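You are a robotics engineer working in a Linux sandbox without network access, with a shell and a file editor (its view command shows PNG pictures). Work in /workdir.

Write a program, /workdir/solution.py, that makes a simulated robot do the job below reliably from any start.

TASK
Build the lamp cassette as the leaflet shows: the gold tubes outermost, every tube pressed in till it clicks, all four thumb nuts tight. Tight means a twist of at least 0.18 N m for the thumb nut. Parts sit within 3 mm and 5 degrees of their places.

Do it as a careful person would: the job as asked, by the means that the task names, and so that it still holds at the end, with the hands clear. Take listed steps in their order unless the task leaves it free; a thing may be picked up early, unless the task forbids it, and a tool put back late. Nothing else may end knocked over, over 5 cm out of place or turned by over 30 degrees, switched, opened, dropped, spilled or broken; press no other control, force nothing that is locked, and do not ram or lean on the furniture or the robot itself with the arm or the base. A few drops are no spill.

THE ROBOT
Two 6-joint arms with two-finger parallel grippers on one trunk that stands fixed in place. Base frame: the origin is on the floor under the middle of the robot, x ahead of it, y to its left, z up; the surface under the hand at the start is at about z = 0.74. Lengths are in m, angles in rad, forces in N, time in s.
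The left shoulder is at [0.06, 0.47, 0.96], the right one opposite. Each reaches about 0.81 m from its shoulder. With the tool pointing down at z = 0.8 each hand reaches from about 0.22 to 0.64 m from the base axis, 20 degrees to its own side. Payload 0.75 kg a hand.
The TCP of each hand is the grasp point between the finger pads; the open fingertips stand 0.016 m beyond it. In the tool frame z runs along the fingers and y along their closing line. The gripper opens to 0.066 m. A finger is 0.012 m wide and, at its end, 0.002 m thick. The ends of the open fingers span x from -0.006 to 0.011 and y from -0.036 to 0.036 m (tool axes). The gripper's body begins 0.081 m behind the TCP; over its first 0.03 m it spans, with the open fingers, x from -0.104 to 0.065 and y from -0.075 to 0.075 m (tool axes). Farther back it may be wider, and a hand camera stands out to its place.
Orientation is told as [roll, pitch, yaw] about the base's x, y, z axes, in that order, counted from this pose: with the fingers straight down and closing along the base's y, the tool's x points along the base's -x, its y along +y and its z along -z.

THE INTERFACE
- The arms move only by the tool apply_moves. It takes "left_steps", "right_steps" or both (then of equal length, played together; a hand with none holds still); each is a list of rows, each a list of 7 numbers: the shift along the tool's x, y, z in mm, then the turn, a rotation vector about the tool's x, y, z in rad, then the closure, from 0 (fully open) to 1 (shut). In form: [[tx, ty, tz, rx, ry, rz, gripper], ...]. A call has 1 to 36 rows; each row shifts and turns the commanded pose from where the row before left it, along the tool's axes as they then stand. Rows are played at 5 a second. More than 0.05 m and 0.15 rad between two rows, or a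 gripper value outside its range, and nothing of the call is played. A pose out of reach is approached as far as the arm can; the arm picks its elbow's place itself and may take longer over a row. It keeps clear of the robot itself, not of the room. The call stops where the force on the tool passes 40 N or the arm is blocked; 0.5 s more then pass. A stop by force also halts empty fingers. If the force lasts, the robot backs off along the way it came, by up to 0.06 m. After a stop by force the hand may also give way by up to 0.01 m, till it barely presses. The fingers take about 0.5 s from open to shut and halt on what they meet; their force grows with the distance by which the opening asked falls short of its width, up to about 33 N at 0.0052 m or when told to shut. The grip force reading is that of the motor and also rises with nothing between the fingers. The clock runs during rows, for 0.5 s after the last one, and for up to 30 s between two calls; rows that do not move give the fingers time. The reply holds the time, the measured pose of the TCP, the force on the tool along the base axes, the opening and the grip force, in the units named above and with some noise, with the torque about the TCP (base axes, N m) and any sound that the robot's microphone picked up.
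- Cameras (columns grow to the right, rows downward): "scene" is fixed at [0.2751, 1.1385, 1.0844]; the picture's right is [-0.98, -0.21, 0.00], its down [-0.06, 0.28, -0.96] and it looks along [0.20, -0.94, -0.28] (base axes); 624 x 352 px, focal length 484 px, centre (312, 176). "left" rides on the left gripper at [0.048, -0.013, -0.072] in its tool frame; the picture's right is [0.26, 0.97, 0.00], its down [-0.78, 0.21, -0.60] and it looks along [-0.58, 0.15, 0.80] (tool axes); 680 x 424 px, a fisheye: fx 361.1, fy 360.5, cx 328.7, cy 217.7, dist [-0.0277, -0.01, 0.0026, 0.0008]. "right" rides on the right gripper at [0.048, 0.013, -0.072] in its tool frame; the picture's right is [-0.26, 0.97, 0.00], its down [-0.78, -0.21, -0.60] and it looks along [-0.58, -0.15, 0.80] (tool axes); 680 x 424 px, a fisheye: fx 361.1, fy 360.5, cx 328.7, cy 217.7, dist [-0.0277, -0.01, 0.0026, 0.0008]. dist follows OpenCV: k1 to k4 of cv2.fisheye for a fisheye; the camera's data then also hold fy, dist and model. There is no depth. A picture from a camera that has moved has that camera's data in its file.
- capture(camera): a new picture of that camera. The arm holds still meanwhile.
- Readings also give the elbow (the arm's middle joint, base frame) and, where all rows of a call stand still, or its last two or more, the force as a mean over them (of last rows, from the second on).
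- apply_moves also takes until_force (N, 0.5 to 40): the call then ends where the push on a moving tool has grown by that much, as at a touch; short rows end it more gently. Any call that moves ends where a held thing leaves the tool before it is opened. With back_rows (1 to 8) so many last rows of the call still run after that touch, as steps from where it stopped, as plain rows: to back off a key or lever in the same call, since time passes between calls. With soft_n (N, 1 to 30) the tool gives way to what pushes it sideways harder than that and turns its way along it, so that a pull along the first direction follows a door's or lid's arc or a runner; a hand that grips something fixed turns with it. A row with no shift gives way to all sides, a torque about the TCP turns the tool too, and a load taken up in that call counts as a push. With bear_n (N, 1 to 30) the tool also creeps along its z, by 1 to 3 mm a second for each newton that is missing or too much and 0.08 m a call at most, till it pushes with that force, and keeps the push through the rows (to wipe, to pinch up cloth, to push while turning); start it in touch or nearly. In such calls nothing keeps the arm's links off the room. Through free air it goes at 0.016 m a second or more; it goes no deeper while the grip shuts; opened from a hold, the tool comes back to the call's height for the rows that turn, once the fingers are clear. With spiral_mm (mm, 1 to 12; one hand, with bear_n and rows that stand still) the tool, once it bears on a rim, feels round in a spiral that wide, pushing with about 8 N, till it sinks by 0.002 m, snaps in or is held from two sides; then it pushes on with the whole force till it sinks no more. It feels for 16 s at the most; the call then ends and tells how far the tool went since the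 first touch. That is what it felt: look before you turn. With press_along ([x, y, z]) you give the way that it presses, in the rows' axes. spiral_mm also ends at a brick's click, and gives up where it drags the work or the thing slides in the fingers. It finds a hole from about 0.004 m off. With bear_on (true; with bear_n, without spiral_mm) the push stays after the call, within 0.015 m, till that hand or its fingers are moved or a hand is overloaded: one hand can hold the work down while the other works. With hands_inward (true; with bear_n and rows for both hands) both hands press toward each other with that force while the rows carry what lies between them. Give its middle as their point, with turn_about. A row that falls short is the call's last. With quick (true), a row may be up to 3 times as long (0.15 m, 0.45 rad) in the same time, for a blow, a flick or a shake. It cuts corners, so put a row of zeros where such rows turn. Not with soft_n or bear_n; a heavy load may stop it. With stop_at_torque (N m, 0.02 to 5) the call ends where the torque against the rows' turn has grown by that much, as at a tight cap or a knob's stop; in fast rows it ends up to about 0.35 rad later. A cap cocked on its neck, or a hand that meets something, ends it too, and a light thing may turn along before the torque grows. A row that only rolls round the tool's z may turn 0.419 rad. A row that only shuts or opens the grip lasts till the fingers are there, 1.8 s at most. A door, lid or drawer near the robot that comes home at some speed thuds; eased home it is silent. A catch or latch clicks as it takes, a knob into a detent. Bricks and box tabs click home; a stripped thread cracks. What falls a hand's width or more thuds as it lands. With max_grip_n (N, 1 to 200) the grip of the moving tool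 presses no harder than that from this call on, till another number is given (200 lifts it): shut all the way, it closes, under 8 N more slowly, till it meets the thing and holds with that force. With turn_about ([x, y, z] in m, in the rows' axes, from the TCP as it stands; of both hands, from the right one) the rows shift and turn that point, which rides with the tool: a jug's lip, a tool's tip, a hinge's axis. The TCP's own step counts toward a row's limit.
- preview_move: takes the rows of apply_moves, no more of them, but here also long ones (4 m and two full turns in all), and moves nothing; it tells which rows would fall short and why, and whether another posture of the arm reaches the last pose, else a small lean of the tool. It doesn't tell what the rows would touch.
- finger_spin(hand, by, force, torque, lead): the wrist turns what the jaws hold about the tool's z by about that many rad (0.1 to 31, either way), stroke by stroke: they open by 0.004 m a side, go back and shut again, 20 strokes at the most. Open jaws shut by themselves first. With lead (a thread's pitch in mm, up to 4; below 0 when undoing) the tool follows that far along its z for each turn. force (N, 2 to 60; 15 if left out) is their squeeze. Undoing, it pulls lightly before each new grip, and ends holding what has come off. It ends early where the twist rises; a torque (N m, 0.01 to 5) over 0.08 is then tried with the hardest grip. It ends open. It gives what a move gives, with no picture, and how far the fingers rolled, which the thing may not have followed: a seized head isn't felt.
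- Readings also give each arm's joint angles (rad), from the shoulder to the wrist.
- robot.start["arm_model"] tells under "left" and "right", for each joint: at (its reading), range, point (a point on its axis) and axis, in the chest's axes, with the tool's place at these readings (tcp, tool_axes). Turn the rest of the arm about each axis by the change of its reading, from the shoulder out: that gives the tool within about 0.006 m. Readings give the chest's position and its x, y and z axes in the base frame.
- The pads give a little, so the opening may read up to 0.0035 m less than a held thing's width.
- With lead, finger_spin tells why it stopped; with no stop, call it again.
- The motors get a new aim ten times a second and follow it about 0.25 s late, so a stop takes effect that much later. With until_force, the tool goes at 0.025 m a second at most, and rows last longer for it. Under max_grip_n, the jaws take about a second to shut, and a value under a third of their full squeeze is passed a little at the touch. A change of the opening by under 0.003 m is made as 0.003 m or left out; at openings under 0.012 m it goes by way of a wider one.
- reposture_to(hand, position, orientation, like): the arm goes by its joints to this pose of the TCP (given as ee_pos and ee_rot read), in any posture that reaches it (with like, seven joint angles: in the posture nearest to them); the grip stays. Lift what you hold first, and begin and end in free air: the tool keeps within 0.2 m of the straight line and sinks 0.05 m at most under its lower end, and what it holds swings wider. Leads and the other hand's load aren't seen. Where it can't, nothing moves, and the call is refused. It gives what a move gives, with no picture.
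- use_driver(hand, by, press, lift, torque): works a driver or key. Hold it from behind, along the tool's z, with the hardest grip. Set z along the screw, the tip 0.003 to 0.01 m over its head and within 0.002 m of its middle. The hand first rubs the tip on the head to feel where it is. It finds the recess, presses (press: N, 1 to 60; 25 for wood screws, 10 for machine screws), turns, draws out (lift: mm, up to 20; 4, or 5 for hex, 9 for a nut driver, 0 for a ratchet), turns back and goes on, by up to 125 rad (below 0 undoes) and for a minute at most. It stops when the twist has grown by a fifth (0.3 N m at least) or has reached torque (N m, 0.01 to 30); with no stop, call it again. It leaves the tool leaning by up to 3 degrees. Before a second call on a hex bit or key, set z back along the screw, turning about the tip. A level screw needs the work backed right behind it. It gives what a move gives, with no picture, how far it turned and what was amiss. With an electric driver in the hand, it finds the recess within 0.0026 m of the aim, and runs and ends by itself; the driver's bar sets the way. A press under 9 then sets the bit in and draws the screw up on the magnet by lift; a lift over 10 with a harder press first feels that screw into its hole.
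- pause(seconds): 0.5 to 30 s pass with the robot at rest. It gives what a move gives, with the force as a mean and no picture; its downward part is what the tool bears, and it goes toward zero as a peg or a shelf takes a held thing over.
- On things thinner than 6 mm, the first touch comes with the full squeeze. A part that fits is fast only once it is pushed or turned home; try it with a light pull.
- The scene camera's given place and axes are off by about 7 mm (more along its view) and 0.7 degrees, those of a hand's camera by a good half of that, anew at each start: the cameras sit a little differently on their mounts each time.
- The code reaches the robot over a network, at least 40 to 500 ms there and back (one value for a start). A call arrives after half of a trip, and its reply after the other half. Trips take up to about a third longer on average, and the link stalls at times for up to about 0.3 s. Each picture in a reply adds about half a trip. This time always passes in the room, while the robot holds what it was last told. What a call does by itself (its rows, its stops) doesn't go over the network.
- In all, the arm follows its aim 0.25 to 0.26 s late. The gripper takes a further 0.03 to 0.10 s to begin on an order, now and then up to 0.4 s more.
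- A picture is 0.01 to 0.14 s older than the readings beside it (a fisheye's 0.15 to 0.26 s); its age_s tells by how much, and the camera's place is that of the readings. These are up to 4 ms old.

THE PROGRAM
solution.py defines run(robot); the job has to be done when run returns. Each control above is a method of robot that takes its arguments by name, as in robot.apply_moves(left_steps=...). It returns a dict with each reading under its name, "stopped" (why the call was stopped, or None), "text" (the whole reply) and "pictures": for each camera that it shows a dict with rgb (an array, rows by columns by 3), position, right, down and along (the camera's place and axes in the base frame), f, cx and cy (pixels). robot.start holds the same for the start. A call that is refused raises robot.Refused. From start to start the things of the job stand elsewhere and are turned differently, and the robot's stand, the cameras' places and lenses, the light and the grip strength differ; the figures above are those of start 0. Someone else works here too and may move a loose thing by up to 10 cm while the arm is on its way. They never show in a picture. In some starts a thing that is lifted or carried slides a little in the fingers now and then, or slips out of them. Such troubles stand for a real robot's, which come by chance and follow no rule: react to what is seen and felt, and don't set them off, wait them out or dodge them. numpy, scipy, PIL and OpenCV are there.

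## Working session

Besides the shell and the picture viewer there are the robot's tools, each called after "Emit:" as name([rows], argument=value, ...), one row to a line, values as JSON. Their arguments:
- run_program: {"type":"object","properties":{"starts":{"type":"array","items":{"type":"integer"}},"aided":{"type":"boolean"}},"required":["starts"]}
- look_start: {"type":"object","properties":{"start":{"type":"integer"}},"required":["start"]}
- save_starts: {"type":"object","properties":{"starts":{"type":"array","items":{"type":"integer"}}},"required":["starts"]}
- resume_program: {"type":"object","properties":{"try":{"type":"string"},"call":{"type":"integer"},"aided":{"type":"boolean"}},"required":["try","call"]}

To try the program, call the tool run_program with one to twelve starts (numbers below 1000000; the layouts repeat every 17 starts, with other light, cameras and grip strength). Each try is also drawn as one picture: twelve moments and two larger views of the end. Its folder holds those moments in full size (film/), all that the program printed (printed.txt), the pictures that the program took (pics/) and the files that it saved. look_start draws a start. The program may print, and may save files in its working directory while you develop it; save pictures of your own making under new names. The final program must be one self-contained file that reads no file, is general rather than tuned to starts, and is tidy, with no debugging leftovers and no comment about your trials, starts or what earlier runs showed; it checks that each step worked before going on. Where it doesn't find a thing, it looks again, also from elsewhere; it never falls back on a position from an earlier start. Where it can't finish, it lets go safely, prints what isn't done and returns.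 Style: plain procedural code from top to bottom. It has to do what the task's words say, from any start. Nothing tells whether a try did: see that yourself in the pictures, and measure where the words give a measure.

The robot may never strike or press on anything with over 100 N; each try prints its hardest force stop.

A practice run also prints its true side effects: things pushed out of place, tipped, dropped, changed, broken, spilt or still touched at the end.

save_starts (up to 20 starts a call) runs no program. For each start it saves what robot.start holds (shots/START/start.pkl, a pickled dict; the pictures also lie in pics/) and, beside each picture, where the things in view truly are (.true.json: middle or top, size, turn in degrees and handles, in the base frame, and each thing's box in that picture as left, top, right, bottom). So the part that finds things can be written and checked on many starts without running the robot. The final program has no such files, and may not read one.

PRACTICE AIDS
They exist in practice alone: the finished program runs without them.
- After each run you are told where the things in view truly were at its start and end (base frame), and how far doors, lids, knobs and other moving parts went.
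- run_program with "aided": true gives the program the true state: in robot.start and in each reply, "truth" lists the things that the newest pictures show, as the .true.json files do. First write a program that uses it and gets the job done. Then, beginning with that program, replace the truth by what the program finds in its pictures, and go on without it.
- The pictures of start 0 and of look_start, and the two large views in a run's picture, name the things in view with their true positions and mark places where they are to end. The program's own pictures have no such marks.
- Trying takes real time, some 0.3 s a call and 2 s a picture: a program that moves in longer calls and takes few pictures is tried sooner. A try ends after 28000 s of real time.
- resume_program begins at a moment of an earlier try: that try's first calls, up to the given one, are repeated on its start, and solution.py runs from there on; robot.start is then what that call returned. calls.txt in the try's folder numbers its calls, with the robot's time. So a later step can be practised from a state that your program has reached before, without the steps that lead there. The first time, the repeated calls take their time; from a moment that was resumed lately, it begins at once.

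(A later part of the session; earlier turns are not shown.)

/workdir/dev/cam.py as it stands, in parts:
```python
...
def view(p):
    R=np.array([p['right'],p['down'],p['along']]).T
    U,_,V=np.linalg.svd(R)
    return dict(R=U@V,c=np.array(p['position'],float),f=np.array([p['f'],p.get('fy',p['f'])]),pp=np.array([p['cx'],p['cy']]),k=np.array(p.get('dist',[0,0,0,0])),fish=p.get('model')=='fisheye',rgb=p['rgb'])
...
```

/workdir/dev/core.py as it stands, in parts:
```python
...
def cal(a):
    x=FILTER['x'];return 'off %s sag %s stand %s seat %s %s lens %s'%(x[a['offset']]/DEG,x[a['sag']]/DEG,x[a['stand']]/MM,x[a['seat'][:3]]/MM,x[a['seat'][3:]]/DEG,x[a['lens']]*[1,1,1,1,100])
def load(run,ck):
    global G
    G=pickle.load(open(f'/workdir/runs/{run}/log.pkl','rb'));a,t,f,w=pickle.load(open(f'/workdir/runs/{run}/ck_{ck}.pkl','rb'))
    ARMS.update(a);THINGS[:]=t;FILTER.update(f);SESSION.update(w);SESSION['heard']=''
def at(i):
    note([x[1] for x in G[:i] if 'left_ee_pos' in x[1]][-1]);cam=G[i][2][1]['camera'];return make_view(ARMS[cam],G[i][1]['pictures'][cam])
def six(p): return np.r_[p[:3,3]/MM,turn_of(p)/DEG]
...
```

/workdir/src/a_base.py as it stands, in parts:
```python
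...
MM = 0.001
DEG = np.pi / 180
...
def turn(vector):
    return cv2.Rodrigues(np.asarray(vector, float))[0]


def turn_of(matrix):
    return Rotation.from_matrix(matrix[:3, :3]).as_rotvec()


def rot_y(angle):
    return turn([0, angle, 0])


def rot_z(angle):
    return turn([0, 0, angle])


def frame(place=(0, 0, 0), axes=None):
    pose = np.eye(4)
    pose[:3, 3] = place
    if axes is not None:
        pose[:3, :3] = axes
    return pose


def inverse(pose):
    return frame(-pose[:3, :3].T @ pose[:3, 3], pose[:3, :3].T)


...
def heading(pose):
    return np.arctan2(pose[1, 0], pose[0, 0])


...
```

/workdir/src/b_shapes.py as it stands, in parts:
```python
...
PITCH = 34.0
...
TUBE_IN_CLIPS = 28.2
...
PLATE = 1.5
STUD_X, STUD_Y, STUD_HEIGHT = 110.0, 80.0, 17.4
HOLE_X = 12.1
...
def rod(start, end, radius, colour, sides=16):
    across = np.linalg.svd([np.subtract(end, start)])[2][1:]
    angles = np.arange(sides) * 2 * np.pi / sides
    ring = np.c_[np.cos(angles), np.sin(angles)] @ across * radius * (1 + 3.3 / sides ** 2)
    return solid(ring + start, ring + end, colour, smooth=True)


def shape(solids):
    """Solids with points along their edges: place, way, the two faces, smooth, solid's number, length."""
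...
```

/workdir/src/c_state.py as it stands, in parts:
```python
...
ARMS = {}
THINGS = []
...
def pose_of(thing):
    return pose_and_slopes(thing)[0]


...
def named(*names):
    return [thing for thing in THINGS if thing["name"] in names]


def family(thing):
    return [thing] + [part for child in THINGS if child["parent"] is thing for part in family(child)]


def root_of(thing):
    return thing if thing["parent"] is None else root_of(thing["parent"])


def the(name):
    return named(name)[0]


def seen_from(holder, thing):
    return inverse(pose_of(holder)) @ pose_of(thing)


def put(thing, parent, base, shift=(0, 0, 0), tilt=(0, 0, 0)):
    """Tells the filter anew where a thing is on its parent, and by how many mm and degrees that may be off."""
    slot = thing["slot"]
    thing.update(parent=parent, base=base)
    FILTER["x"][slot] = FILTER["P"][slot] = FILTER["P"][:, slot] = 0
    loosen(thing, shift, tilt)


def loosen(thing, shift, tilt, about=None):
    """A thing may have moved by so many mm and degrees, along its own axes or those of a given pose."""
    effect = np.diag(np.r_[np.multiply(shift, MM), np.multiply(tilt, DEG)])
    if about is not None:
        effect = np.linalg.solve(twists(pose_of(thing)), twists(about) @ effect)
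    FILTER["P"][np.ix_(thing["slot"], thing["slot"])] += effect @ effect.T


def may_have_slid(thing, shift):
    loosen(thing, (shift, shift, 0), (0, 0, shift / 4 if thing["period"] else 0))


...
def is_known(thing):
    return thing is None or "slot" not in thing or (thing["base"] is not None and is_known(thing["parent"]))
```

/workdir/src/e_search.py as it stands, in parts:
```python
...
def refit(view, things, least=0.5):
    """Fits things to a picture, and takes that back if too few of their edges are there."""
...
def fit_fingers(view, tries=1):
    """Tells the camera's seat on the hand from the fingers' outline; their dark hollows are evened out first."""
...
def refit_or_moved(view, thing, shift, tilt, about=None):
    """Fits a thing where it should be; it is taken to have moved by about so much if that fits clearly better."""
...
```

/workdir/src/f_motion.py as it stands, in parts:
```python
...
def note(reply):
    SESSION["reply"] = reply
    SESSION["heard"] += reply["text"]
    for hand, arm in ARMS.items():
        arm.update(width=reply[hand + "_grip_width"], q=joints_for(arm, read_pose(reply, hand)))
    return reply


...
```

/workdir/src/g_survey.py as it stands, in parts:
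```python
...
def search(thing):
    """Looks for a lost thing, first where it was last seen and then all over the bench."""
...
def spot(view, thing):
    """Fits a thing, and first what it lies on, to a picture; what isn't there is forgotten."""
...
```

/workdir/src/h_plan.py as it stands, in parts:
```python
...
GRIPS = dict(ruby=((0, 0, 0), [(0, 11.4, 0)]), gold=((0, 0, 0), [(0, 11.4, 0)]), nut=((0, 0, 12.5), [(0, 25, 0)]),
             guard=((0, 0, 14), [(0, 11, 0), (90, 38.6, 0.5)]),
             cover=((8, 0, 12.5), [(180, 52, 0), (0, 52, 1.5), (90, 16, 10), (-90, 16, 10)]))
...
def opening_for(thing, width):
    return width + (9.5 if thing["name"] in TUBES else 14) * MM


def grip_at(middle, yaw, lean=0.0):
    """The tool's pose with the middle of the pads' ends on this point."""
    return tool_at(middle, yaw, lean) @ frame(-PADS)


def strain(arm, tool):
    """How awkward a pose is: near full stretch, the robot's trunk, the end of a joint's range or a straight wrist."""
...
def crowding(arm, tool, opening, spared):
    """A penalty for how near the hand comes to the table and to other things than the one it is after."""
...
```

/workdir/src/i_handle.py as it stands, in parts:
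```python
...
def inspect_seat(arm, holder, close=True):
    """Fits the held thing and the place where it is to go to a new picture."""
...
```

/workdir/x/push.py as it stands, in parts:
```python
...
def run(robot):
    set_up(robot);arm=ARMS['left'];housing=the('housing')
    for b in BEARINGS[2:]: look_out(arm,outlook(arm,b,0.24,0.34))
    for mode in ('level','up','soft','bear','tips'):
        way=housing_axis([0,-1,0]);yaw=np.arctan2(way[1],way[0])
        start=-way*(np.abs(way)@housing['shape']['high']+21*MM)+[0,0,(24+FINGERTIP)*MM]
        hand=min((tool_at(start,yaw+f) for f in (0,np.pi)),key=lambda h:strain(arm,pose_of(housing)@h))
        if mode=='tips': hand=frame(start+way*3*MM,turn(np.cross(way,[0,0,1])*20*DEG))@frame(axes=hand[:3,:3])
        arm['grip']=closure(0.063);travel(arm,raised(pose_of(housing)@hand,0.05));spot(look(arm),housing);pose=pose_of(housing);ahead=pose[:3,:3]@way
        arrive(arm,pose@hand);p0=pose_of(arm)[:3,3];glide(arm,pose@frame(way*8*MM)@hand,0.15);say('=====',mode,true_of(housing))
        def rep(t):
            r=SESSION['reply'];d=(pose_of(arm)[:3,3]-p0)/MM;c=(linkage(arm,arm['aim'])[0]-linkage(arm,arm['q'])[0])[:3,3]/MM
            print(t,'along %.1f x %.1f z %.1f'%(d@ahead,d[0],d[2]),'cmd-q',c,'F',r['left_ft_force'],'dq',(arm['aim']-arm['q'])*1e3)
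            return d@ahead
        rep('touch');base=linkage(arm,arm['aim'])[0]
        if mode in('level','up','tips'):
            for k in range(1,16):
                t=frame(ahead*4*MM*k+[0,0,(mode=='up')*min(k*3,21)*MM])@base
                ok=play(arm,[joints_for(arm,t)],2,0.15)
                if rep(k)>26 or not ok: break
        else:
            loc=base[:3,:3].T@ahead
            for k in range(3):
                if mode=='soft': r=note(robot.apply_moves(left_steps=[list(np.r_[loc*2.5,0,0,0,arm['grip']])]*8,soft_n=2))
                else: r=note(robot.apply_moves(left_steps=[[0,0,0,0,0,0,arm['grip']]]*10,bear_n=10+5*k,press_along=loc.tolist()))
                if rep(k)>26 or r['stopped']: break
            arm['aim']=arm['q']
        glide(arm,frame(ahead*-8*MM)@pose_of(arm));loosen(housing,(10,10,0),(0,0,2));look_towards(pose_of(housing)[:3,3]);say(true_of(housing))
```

```bash
cd /workdir && ls runs | tail -15 && cat dev/core.py dev/plan.py dev/oz.py dev/att.py dev/sum.py dev/p.py dev/sub.py
```

```text
040_start116
040_start117
041_start117
042_start117
043_start102
043_start104
043_start107
043_start108
043_start109
043_start110
043_start111
043_start115
043_start116
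043_start117
043_start118
import glob,pickle,sys,os,time
for _f in sorted(glob.glob('/workdir/src/[a-y]_*.py')): exec(compile(open(_f).read(),_f,'exec'))
np.set_printoptions(precision=2,suppress=True,linewidth=200)
def reset(start):
    ARMS.clear();THINGS.clear();FILTER.update(x=np.zeros(0),P=np.zeros((0,0)))
    for h in HANDS: set_up_arm(start,h)
def pics(run):
    L=pickle.load(open(f'/workdir/runs/{run}/log.pkl','rb'));out=[];last=L[0][1]
    for e in L[1:]:
        r=e[1]
        if 'left_ee_pos' in r: last=r
        for c,p in r.get('pictures',{}).items(): out.append(dict(tag=e[0],cam=c,pic=p,r=last,truth=r.get('truth')))
    return L[0][1],out
def viewof(e):
    a=ARMS[e['cam']];a['width']=e['r'][e['cam']+'_grip_width'];return make_view(a,e['pic'])
def canvas(view,sc=1.5):
    im=(255*(view['rgb'][:,:,::-1]/255.)**0.7).astype(np.uint8)
    return cv2.resize(im,None,fx=sc,fy=sc,interpolation=cv2.INTER_CUBIC)
def dots(im,view,uv,good=None):
    sc=im.shape[1]/view['size'][0]
    for i,p in enumerate(uv): cv2.circle(im,(int((p[0]+.5)*sc*16-8),int((p[1]+.5)*sc*16-8)),13,(0,255,0) if good is None or good[i]>0.4 else (255,0,255),-1,cv2.LINE_AA,4)
    return im
def sheet(ims,cols,out,rot=True):
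    ims=[i[::-1,::-1] if rot else i for i in ims]
    while len(ims)%cols: ims.append(ims[0]*0)
    cv2.imwrite(out,np.vstack([np.hstack(ims[i:i+cols]) for i in range(0,len(ims),cols)]))
def cal(a):
    x=FILTER['x'];return 'off %s sag %s stand %s seat %s %s lens %s'%(x[a['offset']]/DEG,x[a['sag']]/DEG,x[a['stand']]/MM,x[a['seat'][:3]]/MM,x[a['seat'][3:]]/DEG,x[a['lens']]*[1,1,1,1,100])
def load(run,ck):
    global G
    G=pickle.load(open(f'/workdir/runs/{run}/log.pkl','rb'));a,t,f,w=pickle.load(open(f'/workdir/runs/{run}/ck_{ck}.pkl','rb'))
    ARMS.update(a);THINGS[:]=t;FILTER.update(f);SESSION.update(w);SESSION['heard']=''
def at(i):
    note([x[1] for x in G[:i] if 'left_ee_pos' in x[1]][-1]);cam=G[i][2][1]['camera'];return make_view(ARMS[cam],G[i][1]['pictures'][cam])
def six(p): return np.r_[p[:3,3]/MM,turn_of(p)/DEG]
def relsig(arm,th):
    p,s=pose_and_slopes(th);s=s-camera_and_slopes(arm)[1];s=np.vstack([point_slopes(s,p[:3,3])/MM,s[3:]/DEG]);return np.sqrt(np.diag(s@FILTER['P']@s.T))
def calsig(a):
    x=np.sqrt(np.diag(FILTER['P']));return 'off %s sag %s seat %s %s'%(x[a['offset']]/DEG,x[a['sag']]/DEG,x[a['seat'][:3]]/MM,x[a['seat'][3:]]/DEG)
# dry run of the planner on the true layouts
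exec(open('/workdir/dev/core.py').read());exec(open('/workdir/src/z_job.py').read())
sys.path.insert(0,'dev');import map as M
class R: pass
def shove(arm,shift,from_inside=False):
    H=the('housing');H['base']=H['base']@frame(shift);print('[shove %s %.0f -> %s]'%(arm['name'][0],np.linalg.norm(shift)/MM,pose_of(H)[:2,3]),end=' ')
def take(arm,thing,grip,width):
    put(thing,arm,inverse(grip));arm.update({'load':thing,'held width':width,'width':width});arm['g']=grip;return True
def set_down(arm):
    th=arm['load'];g=free_place(arm,th);put(th,None,g);arm['load']=None;print('[aside %s]'%g[:2,3],end=' ')
def place(arm,holder,seat,sp):
    th=arm['load'];put(th,holder,seat);th['home']=True;arm['load']=None;return True
_pp=plan_part
def plan_part(name,holder,seat,f):
    p=_pp(name,holder,seat,f);name=name[0]['name']
    if len(p)>1 and p[1] is not None: print('%s%s:%.0f/%d/%d'%(name[0],p[4]['name'][0].upper(),p[0],round(np.degrees(np.arcsin(p[1][2,0]))*-1),p[2]/MM),end=' ')
    return p
def still_holds(arm): return arm['load'] is not None
def tighten(arm,nut): print('T%s:%.0f'%(arm['name'][0].upper(),plan_twist(nut)[0]),end=' ');return True
def survey(): pass
def sort_tubes():
    for t,c in zip(named('tube'),['ruby']*4+['gold']*2): t['name']=c
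for s in map(int,sys.argv[1:]):
    r=R();r.start=pickle.load(open(f'shots/{s}/start.pkl','rb'));set_up(r);FILTER['x'][:]=0;T=M.things(s);t0=time.time()
    for t in T:
        for th in THINGS:
            if th['base'] is None and th['name'] in t['name']: put(th,None,lying(th,t['centre'],t['yaw']*DEG));break
    edge=min(t['centre'][0] for t in T if 'nut' in t['name'])-0.04;g=bench_grid(MAP_CELL)
    SESSION['bare']=(g[...,0]>edge)&(g[...,1]<0.7)&(g[...,1]>-0.6)
    print(s,end=': ')
    try: build()
    except RuntimeError as e: print('FAIL',e,end='')
    print(' %.0fs'%(time.time()-t0),flush=True)
# oz.py run idx,x0,y0,w,h ... : zoomed overlay (picture turned upright)
exec(open('/workdir/dev/core.py').read())
run=sys.argv[1];G=pickle.load(open(f'runs/{run}/log.pkl','rb'));S,a,t=pickle.load(open(f'runs/{run}/snap.pkl','rb'));ims=[];ARMS.update(a)
for spec in sys.argv[2:]:
    i,x0,y0,w,h=map(int,spec.split(','));i=max(k for k in S if k<=i);e=G[i];cam=e[2][1]['camera'];arm=ARMS[cam];s=S[i];arm['width']=s['width'][cam];n=len(s['x']);FILTER.update(x=s['x'].copy(),P=np.eye(n)*1e-9)
    v=make_view(arm,e[1]['pictures'][cam]);FILTER['x']=s['x'].copy();THINGS[:]=t
    for th,(n,p) in zip(THINGS,s['T']): th.update(parent=None,base=p);FILTER['x'][th['slot']]=0
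    sc=760//w;im=canvas(dict(v,rgb=e[1]['pictures'][cam]['rgb']),sc)
    for th in THINGS:
        if os.environ.get('RAW') or th['base'] is None: continue
        try: px,nr,st,sl=expected_edges(v,[th],3)
        except Exception: continue
        if len(px): pl,q=edge_candidates(v,px,nr,st,4);dots(im,v,px,agreement(pl,q,np.zeros(len(px)),1.0).max(1))
    im=im[::-1,::-1][y0*sc:(y0+h)*sc,x0*sc:(x0+w)*sc].copy();cv2.putText(im,str(i),(5,20),0,0.7,(0,255,255),2);ims.append(im)
sheet(ims,min(len(ims),2),'v/a.png',False)
# att.py runs: number of sink attempts for each placed part, with arm and lean
import sys,re,glob,os
for run in sorted(sum([glob.glob('/workdir/runs/'+a+'*') for a in sys.argv[1:]],[])):
    f=run+'/trace.txt' if os.path.exists(run+'/trace.txt') else run+'/printed.txt';n=0;o=[];info=''
    for l in open(f):
        m=re.search(r'plan_part cost \S+ (\w)\w+ \w+ lean (-?\d+) width (\d+)',l)
        if m: info='%s%d'%(m.group(1).upper(),int(m.group(2)))
        if 'sink from err' in l: n+=1
        m=re.search(r'\] place (\w\w)\S+ (\w)',l)
        if m: o.append('%s%s:%d%s'%(m.group(1),'' if m.group(1) in('ru','go') else info,n,'' if m.group(2)=='T' else '!'));n=0
    print(run.split('start')[-1],' '.join(o))
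# sum.py runs...: one block per run: step starts, troubles, end
import sys,re,glob
for run in sorted(sum([glob.glob('/workdir/runs/'+a+'*') for a in sys.argv[1:]],[])):
    L=open(run+'/printed.txt').read().split('\n');n=lambda l:re.match(r'\s*\[(\d+)',l).group(1)
    print('==',run.split('/')[-1],' '.join(n(l) for l in L if '=====' in l),'|',[l for l in L if l.startswith('calls')])
    ev=[]
    for l in L:
        if l.startswith('   <'): continue
        if re.search(r'\] (take|place) \S+ False|\] forget|\] tighten False',l): ev.append(n(l)+':'+' '.join(l.split('] ')[1].split()[:2]))
        elif 'passed its limit' in l: ev.append(n(l)+':FORCE')
        elif 'REFUSED' in l: ev.append(n(l)+':refused')
        elif re.match(r'   \[',l) and not re.search('heard: snap$|torque against',l): ev.append(n(l)+':"'+l.split('] ',1)[1][:60]+'"')
        elif '] stroke' in l: ev.append(n(l)+':S%.0f'%sum(float(x)**2 for x in re.search(r'\[([-\d., ]+)\] tips',l).group(1).split(','))**.5)
    print('   ',' '.join(ev)[:900]);print('   ',[l[:150] for l in L if 'lamp cassette' in l or 'Error' in l])
# p.py run [from] [to] [width]: condensed print of a run's log; only the best fit per thing
import sys,re
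run=sys.argv[1];a=int(sys.argv[2]) if len(sys.argv)>2 else 0;b=int(sys.argv[3]) if len(sys.argv)>3 else 1e9;W=int(sys.argv[4]) if len(sys.argv)>4 else 220
n=0;L=[]
for l in open(f'/workdir/runs/{run}/printed.txt'):
    l=l.rstrip();m=re.match(r'\s*[\[<](\d+)',l)
    if m: n=int(m.group(1))
    if not a<=n<=b or 'checkpoint' in l: continue
    if l.startswith('   <'):
        best={}
        for f in l.split('> ',1)[1].split(' | '):
            k,q=f.split()[:2];q=0 if q=='None' else float(q)
            if k not in best or q>best[k][0]: best[k]=(q,f)
        l='  <%d> '%n+'|'.join(v[1] for v in best.values())
    l=re.sub(r'np.float64|array','',l);l=re.sub(r'\[ +','[',re.sub(r'  +',' ',l));print(l[:W])
def sub(f,a,b,n=1):
    f='/workdir/'+f;s=open(f).read();assert a in s,(f,a);open(f,'w').write(s.replace(a,b,n if n else -1))
def between(f,a,b,new):
    f='/workdir/'+f;s=open(f).read();i=s.index(a);j=s.index(b,i+1) if b else len(s);open(f,'w').write(s[:i]+new+s[j:])
```

```bash
cd /workdir && python3 dev/p.py 043_start117 480 540 200 | tail -30; cat > /tmp/t.py <<'E'
exec(open('/workdir/dev/core.py').read());exec(open('/workdir/src/z_job.py').read())
load('043_start117',12)
for t in THINGS:
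    if is_known(t) and t['parent'] is None: print(t['name'],six(pose_of(t)))
for c in named('cover'):
  if not c['home']:
    for arm in ARMS.values():
        print(arm['name'],cal(arm))
        middle,ways=GRIPS['cover']
        for yaw,width,pen in ways:
            o=[]
            for lean in range(-30,41,10):
                g=grip_at(np.multiply(middle,MM),yaw*DEG,lean*DEG);tool=pose_of(c)@g
                o.append('%.0f/%.0f'%(min(strain(arm,tool),999),min(999,crowding(arm,tool,opening_for(c,width*MM),c))))
            print(yaw,o)
E
python3 /tmp/t.py
```

```text
 <482> finger 1.00 [-0. 0. 0.]|cover3 0.98 [0.5 0.2 0.3]
 <488> cover3 0.92 [1.2 0.2 -1.1]
[488 t=684] take cover3 True width 51.2 in hand [1.02 0.14 -0.54 -0.33 -0.13 -0.04]
 <493> cover3 0.90 [-0. 0.1 0. ]|housing0 0.86 [1.7 3.1 -5. ]|studs4 None [0. 0. 0.]
[493 t=698] inspect_seat True err [-15.62 3.53 51.83 0.95 0.42 0.29]
 <497> cover3 0.91 [0. -0. -0.]|housing0 0.84 [-0.4 -0.3 -0.1]|studs4 None [0. 0. 0.]
[497 t=702] inspect_seat True err [-13.74 0.67 43.01 0.27 0.47 -0.24]
 <501> cover3 0.89 [0.2 -0.1 -0.1]|housing0 0.91 [-0.6 0.4 0. ]|studs4 None [0. 0. 0.]
[501 t=707] inspect_seat True err [-0.79 0.99 21.35 0.35 0.08 -0.04]
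 <505> cover3 0.89 [0. -0.1 0. ]|housing0 0.90 [-0.7 -0.1 0.2]|studs4 None [0. 0. 0.]
[505 t=711] inspect_seat True err [-1.2 0.94 22.93 0.12 -0.05 0.14]
[517 t=724] sink from err [0.28 0.43 17.81 0.02 -0.02 -0.28] dz [-0.8 -3.2 -4.5 -6.7 -9. -11.2 -14.2 -16.7 -18. -18.1] dxy [0.4 0.5 0.3] to err [0.56 -0.15 -0.33 -0.32 -0.12 -0.43]
 <519> cover3 0.83 [0.2 -0.1 -0.3]|housing0 0.86 [0. 0.1 -0.5]|studs4 0.66 [-0.1 -0.4 0.1]
[519 t=725] inspect_seat True err [-0.04 -0.09 -0.15 0.06 -0.18 -0.42]
 <523> housing0 0.90 [0.6 -0.4 -0.1]|cover3 0.91 [0.3 2.1 -1.8]
[523 t=730] place cover3 True (([-0.12, 0.17, 0. , 0. , 0. ]), ([0.453, 0.031, 0.795], 0.0, 0))
[523 t=730] ===== install ['cover', 'studs6']
[523 t=730] plan_part cost inf
The lamp cassette isn't finished: a cover part is out of reach
calls 525 pictures 105 real 759 cpu 47
housing [354.73  30.74 739.72   0.02  -0.    -0.91]
cradle [381.33 409.65 740.17  -0.1   -0.01 -83.74]
cover [802.3  626.49 740.05   0.     0.01  93.59]
nut [551.72 393.58 740.    -0.     0.   -74.59]
nut [233.52 484.21 740.02  -0.    -0.   -90.  ]
nut [213.46 407.35 740.01  -0.    -0.   -90.  ]
nut [205.47 320.84 740.01   0.    -0.   -90.  ]
left off [-2.43  0.39 -0.07  5.69 -2.55  1.82] sag [-0.3  -0.39  0.66] stand [-2.52  1.05 -0.3 ] seat [-2.34  4.32  1.43] [ 0.19  0.26 -0.61] lens [-1.66 -1.19  0.92 -0.99  0.08]
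180 ['999/0', '999/0', '999/0', '999/0', '999/0', '999/0', '999/0', '999/0']
0 ['999/0', '999/0', '999/0', '999/0', '999/0', '999/0', '999/0', '999/0']
90 ['999/0', '999/0', '999/0', '999/0', '999/0', '999/0', '999/0', '999/0']
-90 ['999/0', '999/0', '999/0', '999/0', '999/0', '999/0', '999/0', '669/0']
right off [-0.49  1.33 -1.4   0.88  1.69 -7.52] sag [0.44 0.21 0.17] stand [-0.31  0.21  0.95] seat [-4.28 -0.79  3.26] [ 0.08 -0.44  0.26] lens [ 0.17 -0.93  1.18 -5.69 -0.16]
180 ['999/0', '999/0', '999/0', '999/0', '999/0', '999/0', '999/0', '999/0']
0 ['999/0', '999/0', '999/0', '999/0', '999/0', '999/0', '999/0', '999/0']
90 ['999/0', '999/0', '999/0', '999/0', '999/0', '999/0', '999/0', '999/0']
-90 ['999/0', '999/0', '999/0', '999/0', '999/0', '999/0', '999/0', '999/0']
```

```bash
cd /workdir && python3 dev/p.py 043_start117 0 60 260 | grep -E "cover|====" | head -30; cat dev/ov.py
```

```text
[0 t=0] ===== survey []
 <4> cover3 1.00 [-1.3 -0.2 1.3]|cover5 0.25 [-2.5 -10.2 -4.9]|nut7 0.96 [0.2 1.3 1.2]
 <7> cover3 0.99 [7.6 0.7 2.7]|cover5 0.33 [7.2 -7.1 19.2]|nut8 1.00 [0.8 0.9 -1.7]
 <13> cradle1 0.84 [1.3 1.7 1.4]|cover3 0.99 [0.6 -0.5 -0.7]|nut7 0.97 [2.9 -1.3 0.9]|nut8 0.98 [-0.1 -0.7 -0. ]|nut9 0.96 [0.5 -0.2 -0. ]|housing0 0.24 [5.6 -15.4 4.5]|guard2 0.24 [12. 4.2 -25. ]|nut10 1.00 [1.2 -1.1 -1.1]
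 <16> cradle1 0.84 [0.9 0.4 0.8]|cover3 0.99 [0.6 0.2 0.1]|nut7 0.91 [0.4 -0.2 0.3]|nut9 0.99 [-0.1 -0.4 -0.1]|nut10 1.00 [-0.4 -0.1 -0.2]|housing0 0.95 [1.5 -1.2 2.3]|guard2 0.85 [-1.4 -0. -2.9]|cover5 0.74 [-7.9 23. -10.6]
 <19> housing0 0.92 [-1.5 -5.1 5.4]|cradle1 0.83 [-0.7 0. -0.4]|guard2 0.92 [-2.2 0.6 0. ]|cover3 0.96 [0.1 -0.2 -0. ]|nut9 0.99 [-0.1 -0.2 -0.1]|nut10 0.93 [-0.1 -0.1 -0.1]
 <35> housing0 0.80 [-13.8 -67.4 -5.4]|cradle1 0.79 [0.4 0.5 -3.4]|guard2 0.68 [0.7 0.3 0.8]|cover3 1.00 [-0.7 -0.2 -0.2]|nut7 0.69 [2.1 4.2 9.9]
[38 t=70] ===== bring_housing_near []
# ov.py run out idx... : overlay the logged estimates on logged pictures
exec(open('/workdir/dev/core.py').read())
run,out=sys.argv[1:3];idx=[int(a) for a in sys.argv[3:]]
G=pickle.load(open(f'runs/{run}/log.pkl','rb'));S,a,t=pickle.load(open(f'runs/{run}/snap.pkl','rb'));ims=[];ARMS.update(a)
for i in idx:
    i=max(k for k in S if k<=i);e=G[i];cam=e[2][1]['camera'];arm=ARMS[cam];s=S[i];arm['width']=s['width'][cam];n=len(s['x']);FILTER.update(x=s['x'].copy(),P=np.eye(n)*1e-9)
    v=make_view(arm,e[1]['pictures'][cam]);FILTER['x']=s['x'].copy();THINGS[:]=t
    for th,(n,p) in zip(THINGS,s['T']): th.update(parent=None,base=p);FILTER['x'][th['slot']]=0
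    im=canvas(v,float(os.environ.get('SC',1.25)))
    for th in THINGS:
        if os.environ.get('RAW') or th['base'] is None: continue
        try: px,nr,st,sl=expected_edges(v,[th],5)
        except Exception: continue
        if len(px): pl,sc=edge_candidates(v,px,nr,st,4);dots(im,v,px,agreement(pl,sc,np.zeros(len(px)),1.0).max(1))
    im=im[::-1,::-1].copy();cv2.putText(im,str(i),(5,20),0,0.7,(0,255,255),2);ims.append(im)
sheet(ims,min(len(ims),int(os.environ.get('COLS',2))),out,False)
```

```bash
cd /workdir && python3 dev/ov.py 043_start117 v/a.png 16 19
```

```text
(no output)
```

View /workdir/v/a.png

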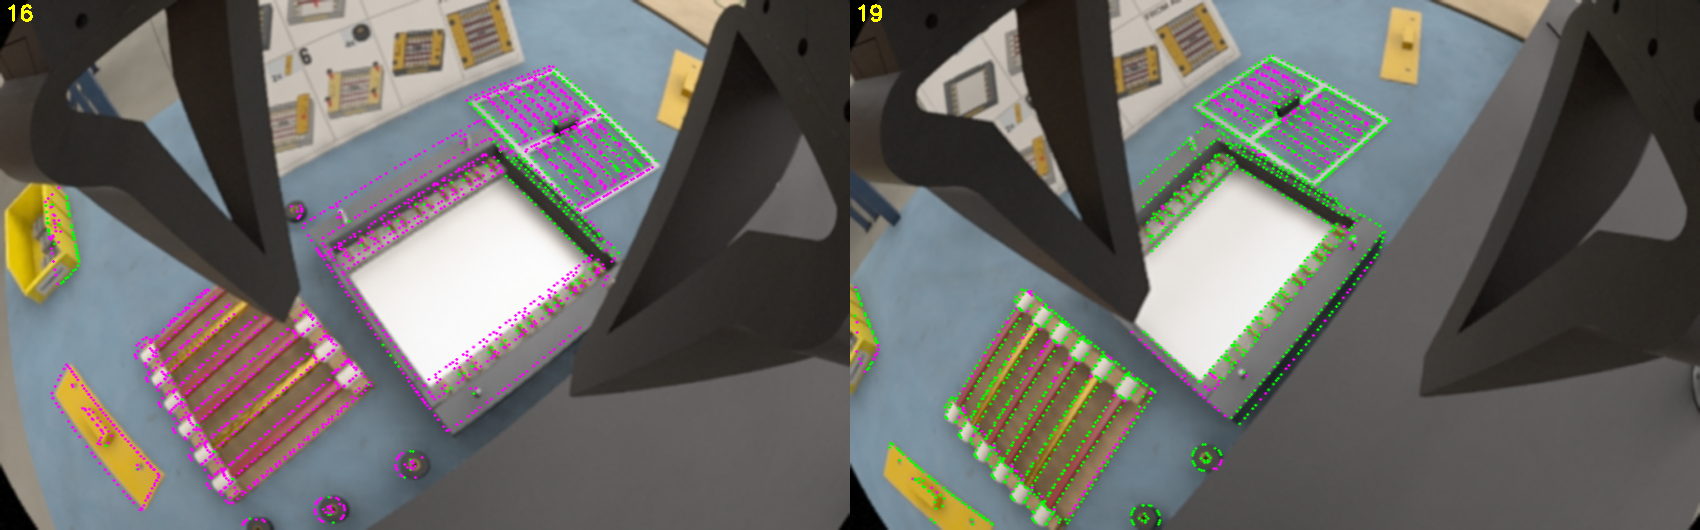

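```bash
cd /workdir && python3 dev/p.py 043_start108 625 690 170 | head -50; python3 dev/oz.py 043_start108 639,260,170,150,130 653,260,170,150,130
```

```text
 <625> housing0 0.87 [0.5 0.5 -0.1]|nut9 0.98 [0.9 0.6 -0.2]
[625 t=810] place nut9 True (([0.28, -0.04, 6.03, 0. , 0. ]), ([0.455, 0.15, 0.803], -116.0, 0))
[625 t=810] ===== install ['nut', 'studs4']
[625 t=810] plan_part cost 0.1 left nut10 lean -5 width 25 shift None
 <629> finger 0.77 [-0. -0. 0.]|nut10 0.99 [2.9 -0.1 -2.8]
 <633> finger 0.73 [-0. -0. 0.]|nut10 0.94 [0.1 -0.1 0.6]
 <639> nut10 0.90 [0.5 -0.3 1.8]
[639 t=828] take nut10 True width 24.8 in hand [0.58 -0.32 0.88 0.18 0.76 -0.04]
 <643> nut10 0.95 [-0.9 0.1 2. ]|housing0 0.81 [0.2 -0.5 2.4]|studs4 0.98 [-0. 0.2 0.9]
[643 t=833] inspect_seat True err [-1.27 -0.16 61.89 0.25 -0.35 0. ]
 <647> nut10 0.96 [-0.4 0.1 1. ]|housing0 0.77 [-0.4 -0.6 0.1]|studs4 0.97 [-0.1 0.1 0.4]
[647 t=837] inspect_seat True err [0.17 -1.11 43.41 0.44 -0.05 -0. ]
 <651> nut10 0.98 [-0.2 0.3 0.9]|housing0 0.79 [-0.6 -0.4 0. ]|studs4 0.98 [-0. 0.1 0. ]
[651 t=841] inspect_seat True err [-0.14 -0.51 22.46 0.14 -0.31 0. ]
 <653> nut10 0.98 [-0.2 0.2 0.6]|housing0 0.78 [-0.1 -0.1 -0. ]|studs4 0.97 [-0. 0.1 -0. ]
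[653 t=843] inspect_seat True err [0.28 -0.34 21.9 0.29 -0.57 0. ]
[659 t=850] sink from err [0.18 0.09 17.2 0.02 0.04 0. ] dz [-1.7 -2. -2.5 -3.8] dxy [0.5 0.7 0.8] to err [-0.15 -0.9 13.35 -0.1 0.33 0. ]
[665 t=856] sink from err [-0.01 -1.1 16.9 -0.14 0.04 -0. ] dz [-2.4 -2.8 -2.8 -3.7] dxy [0.9 0.9 0.7] to err [-0.03 -0.66 13.16 -0.01 0.25 0. ]
[673 t=863] sink from err [0.68 0.9 16.6 -0.09 0.08 0. ] dz [-2.1 -3.3 -4.2 -7. -9.3 -9.4] dxy [0.1 0.2 0.3] to err [0.81 0.41 7.24 0.27 0.27 -0. ]
 <675> nut10 0.99 [2.2 -0. -0.6]|housing0 0.74 [-0.1 -0.4 0.3]|studs4 1.00 [-0. 0.1 0. ]
[675 t=864] inspect_seat True err [2.07 1.72 8.15 6.61 -5.88 0.13]
 <679> housing0 0.80 [0.6 0.4 -0.1]|nut10 1.00 [0.2 0.2 0.1]
[679 t=870] place nut10 True (([0.28, -0. , 6.02, 0. , -0. ]), ([0.296, 0.166, 0.803], 20.0, 0))
[679 t=870] ===== install ['nut', 'studs6']
[679 t=870] plan_part cost 0.8 left nut8 lean -10 width 25 shift None
 <683> finger 1.00 [0. 0. 0.]|nut8 1.00 [3.3 0.5 -0.8]
 <687> finger 1.00 [-0. 0. 0.]|nut8 0.96 [0.2 -0.5 -0.7]
```

View /workdir/v/a.png

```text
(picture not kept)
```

```bash
cd /workdir && cat dev/b2.py && python3 dev/b2.py 043 | tail -20
```

```text
# b2.py runs: estimated offset of a seated part (true: 0) in the frame (ahead, left) of the camera, just before and after the last look
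exec(open('/workdir/dev/core.py').read())
import re
np.set_printoptions(precision=1)
out={}
for run in sorted(sum([glob.glob('/workdir/runs/'+a+'*') for a in sys.argv[1:]],[])):
    S,a,t=pickle.load(open(f'{run}/snap.pkl','rb'));G=pickle.load(open(f'{run}/log.pkl','rb'))
    L=open(run+'/trace.txt' if os.path.exists(run+'/trace.txt') else run+'/printed.txt').read().split('\n')
    for i,l in enumerate(L):
        m=re.match(r'\[(\d+) t=\d+\] inspect_seat True err \[(.*)\]',l)
        if not m or 'sink from' not in L[i-2]: continue
        k=int(m.group(1));e=np.array(m.group(2).split(),float);e0=np.array(re.search(r'to err \[(.*)\]',L[i-2]).group(1).split(),float)
        nm=re.match(r'\s*<\d+> ([a-z]+)(\d+)',L[i-1]);name,idx=nm.group(1),int(nm.group(2))
        st=re.search(r'studs(\d+)',L[i-1]);H=S[k]['T'][int(st.group(1)) if st else 0][1]
        cam=G[k][2][1]['camera'];pic=G[k][1]['pictures'][cam];tool=camera_frame(pic)@inverse(a[cam]['mount'])
        y=np.arctan2(-tool[1,0],-tool[0,0]);R=rot_z(-y)@H[:3,:3];lean=np.degrees(np.arcsin(tool[2,0]))*-1
        out.setdefault((name,cam),[]).append(np.r_[(R@e0[:3])[:2],e0[2],(R@e[:3])[:2],e[2],lean])
for k,v in sorted(out.items()):
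    v=np.array(v);print(k,len(v),'mean',v.mean(0),'sd',v.std(0))
    if k[0]=='nut': print(v[np.argsort(v[:,-1])][:,[0,1,3,4,6]].T)
('cover', 'left') 11 mean [ 0.1  0.  -0.9 -0.1  0.2 -0.5 -3.6] sd [0.6 0.7 1.  0.4 0.8 1.  6.8]
('cover', 'right') 10 mean [ 0.2  0.1 -1.4  0.7 -0.2 -1.2  2.3] sd [ 0.9  0.6  0.8  0.5  0.6  0.7 10.7]
('gold', 'left') 17 mean [ 0.9 -0.1  0.2  0.8 -0.2  0.1  2. ] sd [1.1 0.4 0.8 1.3 0.4 0.7 9.6]
('guard', 'left') 1 mean [  0.2  -0.4   2.   -0.2  -0.2   2.2 -10. ] sd [0. 0. 0. 0. 0. 0. 0.]
('guard', 'right') 11 mean [ 0.2  0.1  2.3  0.8 -0.1  2.2  9.6] sd [ 1.   0.4  0.4  1.1  0.5  0.2 10.3]
('nut', 'left') 40 mean [-0.6  0.2  6.7 -1.   0.2  6.8 -0.3] sd [ 0.7  0.9  0.7  0.7  0.6  0.6 14.6]
[[ -0.3   1.4   0.   -0.4  -0.9  -1.    1.7  -0.1  -0.3  -0.4  -0.4  -0.7  -1.1  -1.3  -0.2  -0.9  -0.8  -0.3  -0.9  -1.   -1.3  -1.   -1.2   0.4  -0.3  -0.7   0.3  -1.3  -0.9  -0.2   0.1  -0.8
   -0.7  -0.4  -0.   -1.5  -1.1  -1.1  -1.6  -1.2]
 [  1.5  -0.2   1.   -0.7   1.1   1.2   1.2   1.   -1.2  -1.6  -0.3   0.6  -1.7  -0.5  -0.8  -0.4   1.9   0.4  -0.9  -0.5   0.8   0.5   0.3   1.4   0.2  -0.2   0.6   0.6   0.3   0.7   0.2   1.9
   -1.5  -0.   -0.5   2.   -0.1  -0.5   0.3   0.9]
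 [ -0.8   0.3  -1.3  -0.1  -1.6  -1.6   0.6  -0.1  -0.8  -0.2  -1.1  -0.7  -0.8  -1.8  -1.2  -1.4  -1.9  -0.6  -0.7  -0.7  -1.9  -1.5  -1.6   0.1  -1.1  -1.6   0.   -1.3  -2.7  -1.3  -0.7  -0.7
   -1.   -1.2   0.   -2.1  -0.6  -0.8  -1.6  -0.1]
 [  0.9  -1.3   0.7  -1.4   0.7   1.    0.6   0.6  -0.7  -0.3  -0.2   0.4   0.2  -0.1  -0.4   0.    1.    0.2  -0.4   0.7   0.5   0.2   0.5   1.1   0.3  -0.    0.4   0.4   0.4  -0.1  -0.4   1.3
   -0.7   0.4   0.1   1.5  -0.8  -0.    0.1   0.9]
 [-27.7 -18.3 -17.8 -17.7 -12.4 -11.7 -11.7 -11.4 -11.3 -10.8  -8.   -7.8  -7.1  -7.   -6.9  -6.8  -6.   -5.7  -5.3  -5.1  -4.4  -4.3  -3.8  -3.8  -3.6  -2.8  -2.8  -2.7  -1.6   5.6  16.3  20.1
   20.4  21.2  21.6  21.7  22.4  28.1  28.4  29.5]]
('ruby', 'left') 36 mean [ 1.1 -0.  -0.6  1.3  0.1 -0.6  3.3] sd [ 1.6  0.5  1.1  1.9  0.4  1.1 12.3]
```

```bash
cd /workdir && cat > dev/rp.py <<'E'
# rp.py kind variant... : replay take+place of run 043 with a changed model; prints the offset of the seated part (true 0) as (ahead,left,up)
exec(open('/workdir/dev/core.py').read())
import re
np.set_printoptions(precision=2)
kind=sys.argv[1];V=dict(take=(0.8,0.3,0.8),hold=(0.15,0.05,0.15),moved=(3,0.2,3),R=12.6,top=12.6,ring=4.5,bore=3.1,low=7.5,H=18,slid=1,SH=STUD_HEIGHT)
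for a in sys.argv[2:]: k,v=a.split('=');V[k]=eval(v)
def nut_shape():
    H=V['H'];k=[rod((0,0,V['low']),(0,0,H),V['R'],'black',24)] if V['top']==V['R'] else [rod((0,0,V['low']),(0,0,H-0.6),V['R'],'black',24),rod((0,0,H-0.6),(0,0,H),V['top'],'black',24)]
    return shape(k+[rod((0,0,0),(0,0,V['low']),7,'brass'),rod((0,0,H-.1),(0,0,H+.05),V['ring'],'brass'),rod((0,0,H-.1),(0,0,H+.1),V['bore'],'bore')])
def check_hold(view):
    arm=view['arm'];loosen(arm['load'],V['hold'],(0.1,0.3,0.1),pose_of(arm));refit_or_moved(view,arm['load'],V['moved'],(1,6,1),pose_of(arm));return True
def track_housing(view): may_have_slid(the('housing'),V['slid']);refit(view,family(the('housing')))
def look(arm): return at(CURI)
out=[]
for run in sorted(glob.glob('runs/043*')):
    T=open(run+'/printed.txt').read();name=run.split('/')[-1]
    for blk in re.split(r'\[\d+ t=\d+\] checkpoint ',T)[1:]:
        ck=int(blk.split()[0]);m=re.search(r"install \['(\w+)', '[a-z]+(\d+)'\]",blk)
        if not m or m.group(1) not in kind.split(',') or '] shove' in blk or len(re.findall(r'\] take ',blk))!=1: continue
        tk=re.search(r'\[(\d+) t=\d+\] take [a-z]+(\d+) True',blk);ins=[int(x) for x in re.findall(r'\[(\d+) t=\d+\] inspect_seat',blk)]
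        sinks=[int(x) for x in re.findall(r'\[(\d+) t=\d+\] sink from',blk)]
        if len(re.findall(r'\] place ',blk))!=1 or not sinks: continue
        load(name,ck);th=THINGS[int(tk.group(2))];holder=THINGS[int(m.group(2))];it=int(tk.group(1))
        for n in named('nut'): n['shape']=nut_shape()
        pre=[int(x) for x in re.findall(r'<(\d+)>',blk) if int(x)<it];arm=ARMS[G[it][2][1]['camera']];may_have_slid(root_of(th),5)
        for i in pre[-2:]: v=at(i);fit_fingers(v);spot(v,th)
        k=next(i for i in range(pre[-1],it) if G[i][2][0]=='apply_moves' and G[i][2][1][arm['name']+'_steps'][0][6]==1)
        note([x[1] for x in G[:k] if 'left_ee_pos' in x[1]][-1]);rel=seen_from(th,arm)
        lean=np.round(np.degrees(np.arcsin(pose_of(arm)[2,0]))/5)*5
        if th['name']=='nut': g=grip_at(np.multiply(GRIPS['nut'][0],MM),0,-lean*DEG);g=frame(axes=rot_z(heading(rel)-heading(g)))@g
        else:
            g=min([frame(axes=rot_z(y)@turn([r*DEG,0,0]))@grip_at(np.zeros(3),0,l*DEG) for y in(0,np.pi) for r in range(-30,31,10) for l in range(-30,41,5)],key=lambda g:np.linalg.norm(turn_of(inverse(g)@rel)))
        off=seen_from(arm,th)@g;put(th,arm,frame(off[:3,3]*[1,0,1],rot_y(turn_of(off)[1]))@inverse(g));loosen(th,V['take'],(0.7,1,0.7),pose_of(arm))
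        v=at(it);arm.update({'load':th,'held width':arm['width']});check_hold(v)
        loosen(the('housing'),(2,2,0.1),(0.02,0.02,0.5))
        if holder['parent'] is not None: put(holder,holder['parent'],holder['base'],(0.6,0.6,0.3),(0,0,0.3))
        for j,CURI in enumerate([i for i in ins if i<sinks[0]]): inspect_seat(arm,holder,close=j>1)
        note(G[sinks[-1]][1]);p=seen_from(holder,th)[:3,3]/MM
        e=p-([HOLE_X,np.sign(p[1])*STUD_Y,PLATE+6.2] if th['name']=='nut' else [0,(np.round(p[1]/PITCH+2.5)-2.5)*PITCH,TUBE_IN_CLIPS])
        tool=pose_of(arm);R=rot_z(-np.arctan2(-tool[1,0],-tool[0,0]))@pose_of(holder)[:3,:3];out.append(np.r_[R@e,len(sinks),-lean,(seen_from(arm,th)@g)[[0,2],3]/MM-off[[0,2],3]/MM])
v=np.array(out);print(sys.argv[1:],len(v),'mean',v.mean(0),'sd',v.std(0))
if os.environ.get('ALL'): print(v.round(1).T)
E
(time ALL=1 python3 dev/rp.py nut) 2>&1 | tail -30
```

```text
['nut'] 34 mean [-0.55  0.15  0.48  2.09 -3.82 -1.01  1.32] sd [ 0.61  0.92  0.72  1.34 13.62  0.59  0.57]
[[ -1.1  -0.7  -0.3  -0.   -0.3  -0.4   1.6  -0.3   0.3  -0.3   0.1  -1.3  -0.9  -1.   -1.2  -0.2  -0.4   0.   -0.7  -0.9   0.   -1.1  -1.   -0.8  -0.2  -1.2  -1.3  -0.7   0.3  -1.3  -1.   -0.8
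   -1.   -0.9]
 [ -0.1   0.6   0.5   1.    0.2  -0.3   1.2   1.4   0.6   0.7   0.2   0.5   0.3  -1.7   0.8  -0.9  -1.2   1.   -0.3  -0.4  -0.5  -0.5  -0.5  -0.9  -1.6   0.2  -0.6  -1.5   1.4   0.8   0.5   1.9
    1.2   1.1]
 [ -0.7   0.1   0.5   0.2   0.1  -0.4   1.    0.2   0.1   0.8   1.1   0.4   1.    1.3  -0.1   0.8   0.3  -0.2   0.8   1.    0.1   0.4   0.9  -0.2   1.9   0.1   0.7   1.1   2.3  -1.4  -0.5   1.
    1.    0.8]
 [  3.    1.    1.    1.    1.    1.    6.    4.    1.    1.    1.    1.    3.    3.    4.    1.    3.    2.    1.    1.    1.    3.    1.    3.    2.    1.    2.    5.    1.    2.    3.    1.
    4.    2. ]
 [ 25.   -5.   -5.  -10.   -5.  -10.  -15.  -30.   -5.    5.   15.   -5.   -5.  -10.   30.  -10.  -15.  -20.   -5.  -10.   20.   25.  -10.  -10.  -15.   -5.  -10.   20.   -5.   -5.   -5.  -10.
  -15.  -15. ]
 [  0.2  -0.9  -0.7  -1.1  -1.   -1.6  -1.   -1.2  -2.1  -2.   -1.1  -0.5  -1.   -1.    0.8  -0.9  -1.5  -1.9  -1.2  -1.3  -0.6  -0.7  -0.8  -0.6  -0.3  -0.8  -1.   -1.   -1.3  -2.   -1.6  -1.3
   -0.4  -0.7]
 [  1.4   1.4   2.1   1.8   1.3   1.8   1.4   2.3   1.7   0.7   0.8   1.1   2.7   0.7   2.    0.7   1.5   1.5   1.3   2.    0.9   1.3   1.5   1.8   0.1   0.6   1.2   0.6   0.7   1.6   1.5   1.1
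    0.9   0.7]]

real	0m30.423s
user	0m55.895s
sys	0m0.930s
```

```bash
cd /workdir && export OMP_NUM_THREADS=1 OPENBLAS_NUM_THREADS=1; (python3 dev/rp.py nut "take=(2,0.3,2)"; python3 dev/rp.py nut "R=12.4" "top=12.0";python3 dev/rp.py nut "R=12.6" "top=12.0"; python3 dev/rp.py nut "R=12.4" "top=12.0" "take=(2,0.3,2)") & (python3 dev/rp.py nut "R=12.75" "top=12.75"; python3 dev/rp.py nut "ring=4.6"; python3 dev/rp.py nut "H=17.5"; python3 dev/rp.py nut "slid=0.3" ); wait
```

```text
['nut', 'take=(2,0.3,2)'] 34 mean [-0.5   0.17  0.4   2.09 -3.82 -1.06  1.41] sd [ 0.63  0.92  0.72  1.34 13.62  0.6   0.57]
['nut', 'R=12.75', 'top=12.75'] 34 mean [-0.2   0.27 -0.16  2.09 -3.82 -0.96  1.03] sd [ 0.62  0.94  0.73  1.34 13.62  0.6   0.57]
['nut', 'ring=4.6'] 34 mean [-0.51  0.16  0.23  2.09 -3.82 -1.09  1.4 ] sd [ 0.65  0.91  0.68  1.34 13.62  0.6   0.55]
['nut', 'R=12.4', 'top=12.0'] 34 mean [-1.08 -0.11  2.2   2.09 -3.82 -1.02  1.92] sd [ 0.73  0.92  0.84  1.34 13.62  0.56  0.61]
['nut', 'H=17.5'] 34 mean [-0.93  0.1   1.26  2.09 -3.82 -0.87  1.11] sd [ 0.79  0.92  0.67  1.34 13.62  0.63  0.56]
['nut', 'R=12.6', 'top=12.0'] 34 mean [-0.56  0.11  1.28  2.09 -3.82 -0.88  1.34] sd [ 0.66  0.92  0.7   1.34 13.62  0.55  0.53]
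['nut', 'slid=0.3'] 34 mean [-0.55  0.15  0.48  2.09 -3.82 -1.01  1.32] sd [ 0.63  0.93  0.72  1.34 13.62  0.59  0.56]
['nut', 'R=12.4', 'top=12.0', 'take=(2,0.3,2)'] 34 mean [-1.01 -0.09  2.13  2.09 -3.82 -1.08  2.01] sd [ 0.72  0.93  0.85  1.34 13.62  0.56  0.64]
```

```bash
cd /workdir; export OMP_NUM_THREADS=1 OPENBLAS_NUM_THREADS=1; (python3 dev/rp.py ruby,gold; python3 dev/rp.py ruby,gold "take=(0.25,0.3,0.8)" "hold=(0.05,0.05,0.15)" "moved=(0.5,0.2,3)") & (python3 dev/rp.py ruby,gold "take=(0.25,0.3,0.8)" "hold=(0.05,0.05,0.15)" "moved=(0.5,0.2,3)" slid=0.3;  python3 dev/rp.py nut "R=12.8" "top=12.8" slid=0.3); wait
```

```text
['ruby,gold', 'take=(0.25,0.3,0.8)', 'hold=(0.05,0.05,0.15)', 'moved=(0.5,0.2,3)', 'slid=0.3'] 64 mean [-0.52 -0.13  0.16  1.11 -0.62 -0.6  -1.12] sd [1.41 0.58 1.04 0.62 5.34 0.75 1.04]
['ruby,gold'] 64 mean [ 1.3  -0.02 -0.33  1.11 -0.62 -2.4  -0.36] sd [1.55 0.53 0.92 0.62 5.34 2.9  1.23]
['nut', 'R=12.8', 'top=12.8', 'slid=0.3'] 34 mean [-0.09  0.31 -0.38  2.09 -3.82 -0.95  0.93] sd [ 0.64  0.95  0.74  1.34 13.62  0.6   0.58]
['ruby,gold', 'take=(0.25,0.3,0.8)', 'hold=(0.05,0.05,0.15)', 'moved=(0.5,0.2,3)'] 64 mean [-0.51 -0.13  0.19  1.11 -0.62 -0.64 -1.16] sd [1.4  0.58 1.06 0.62 5.34 0.74 1.04]
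```

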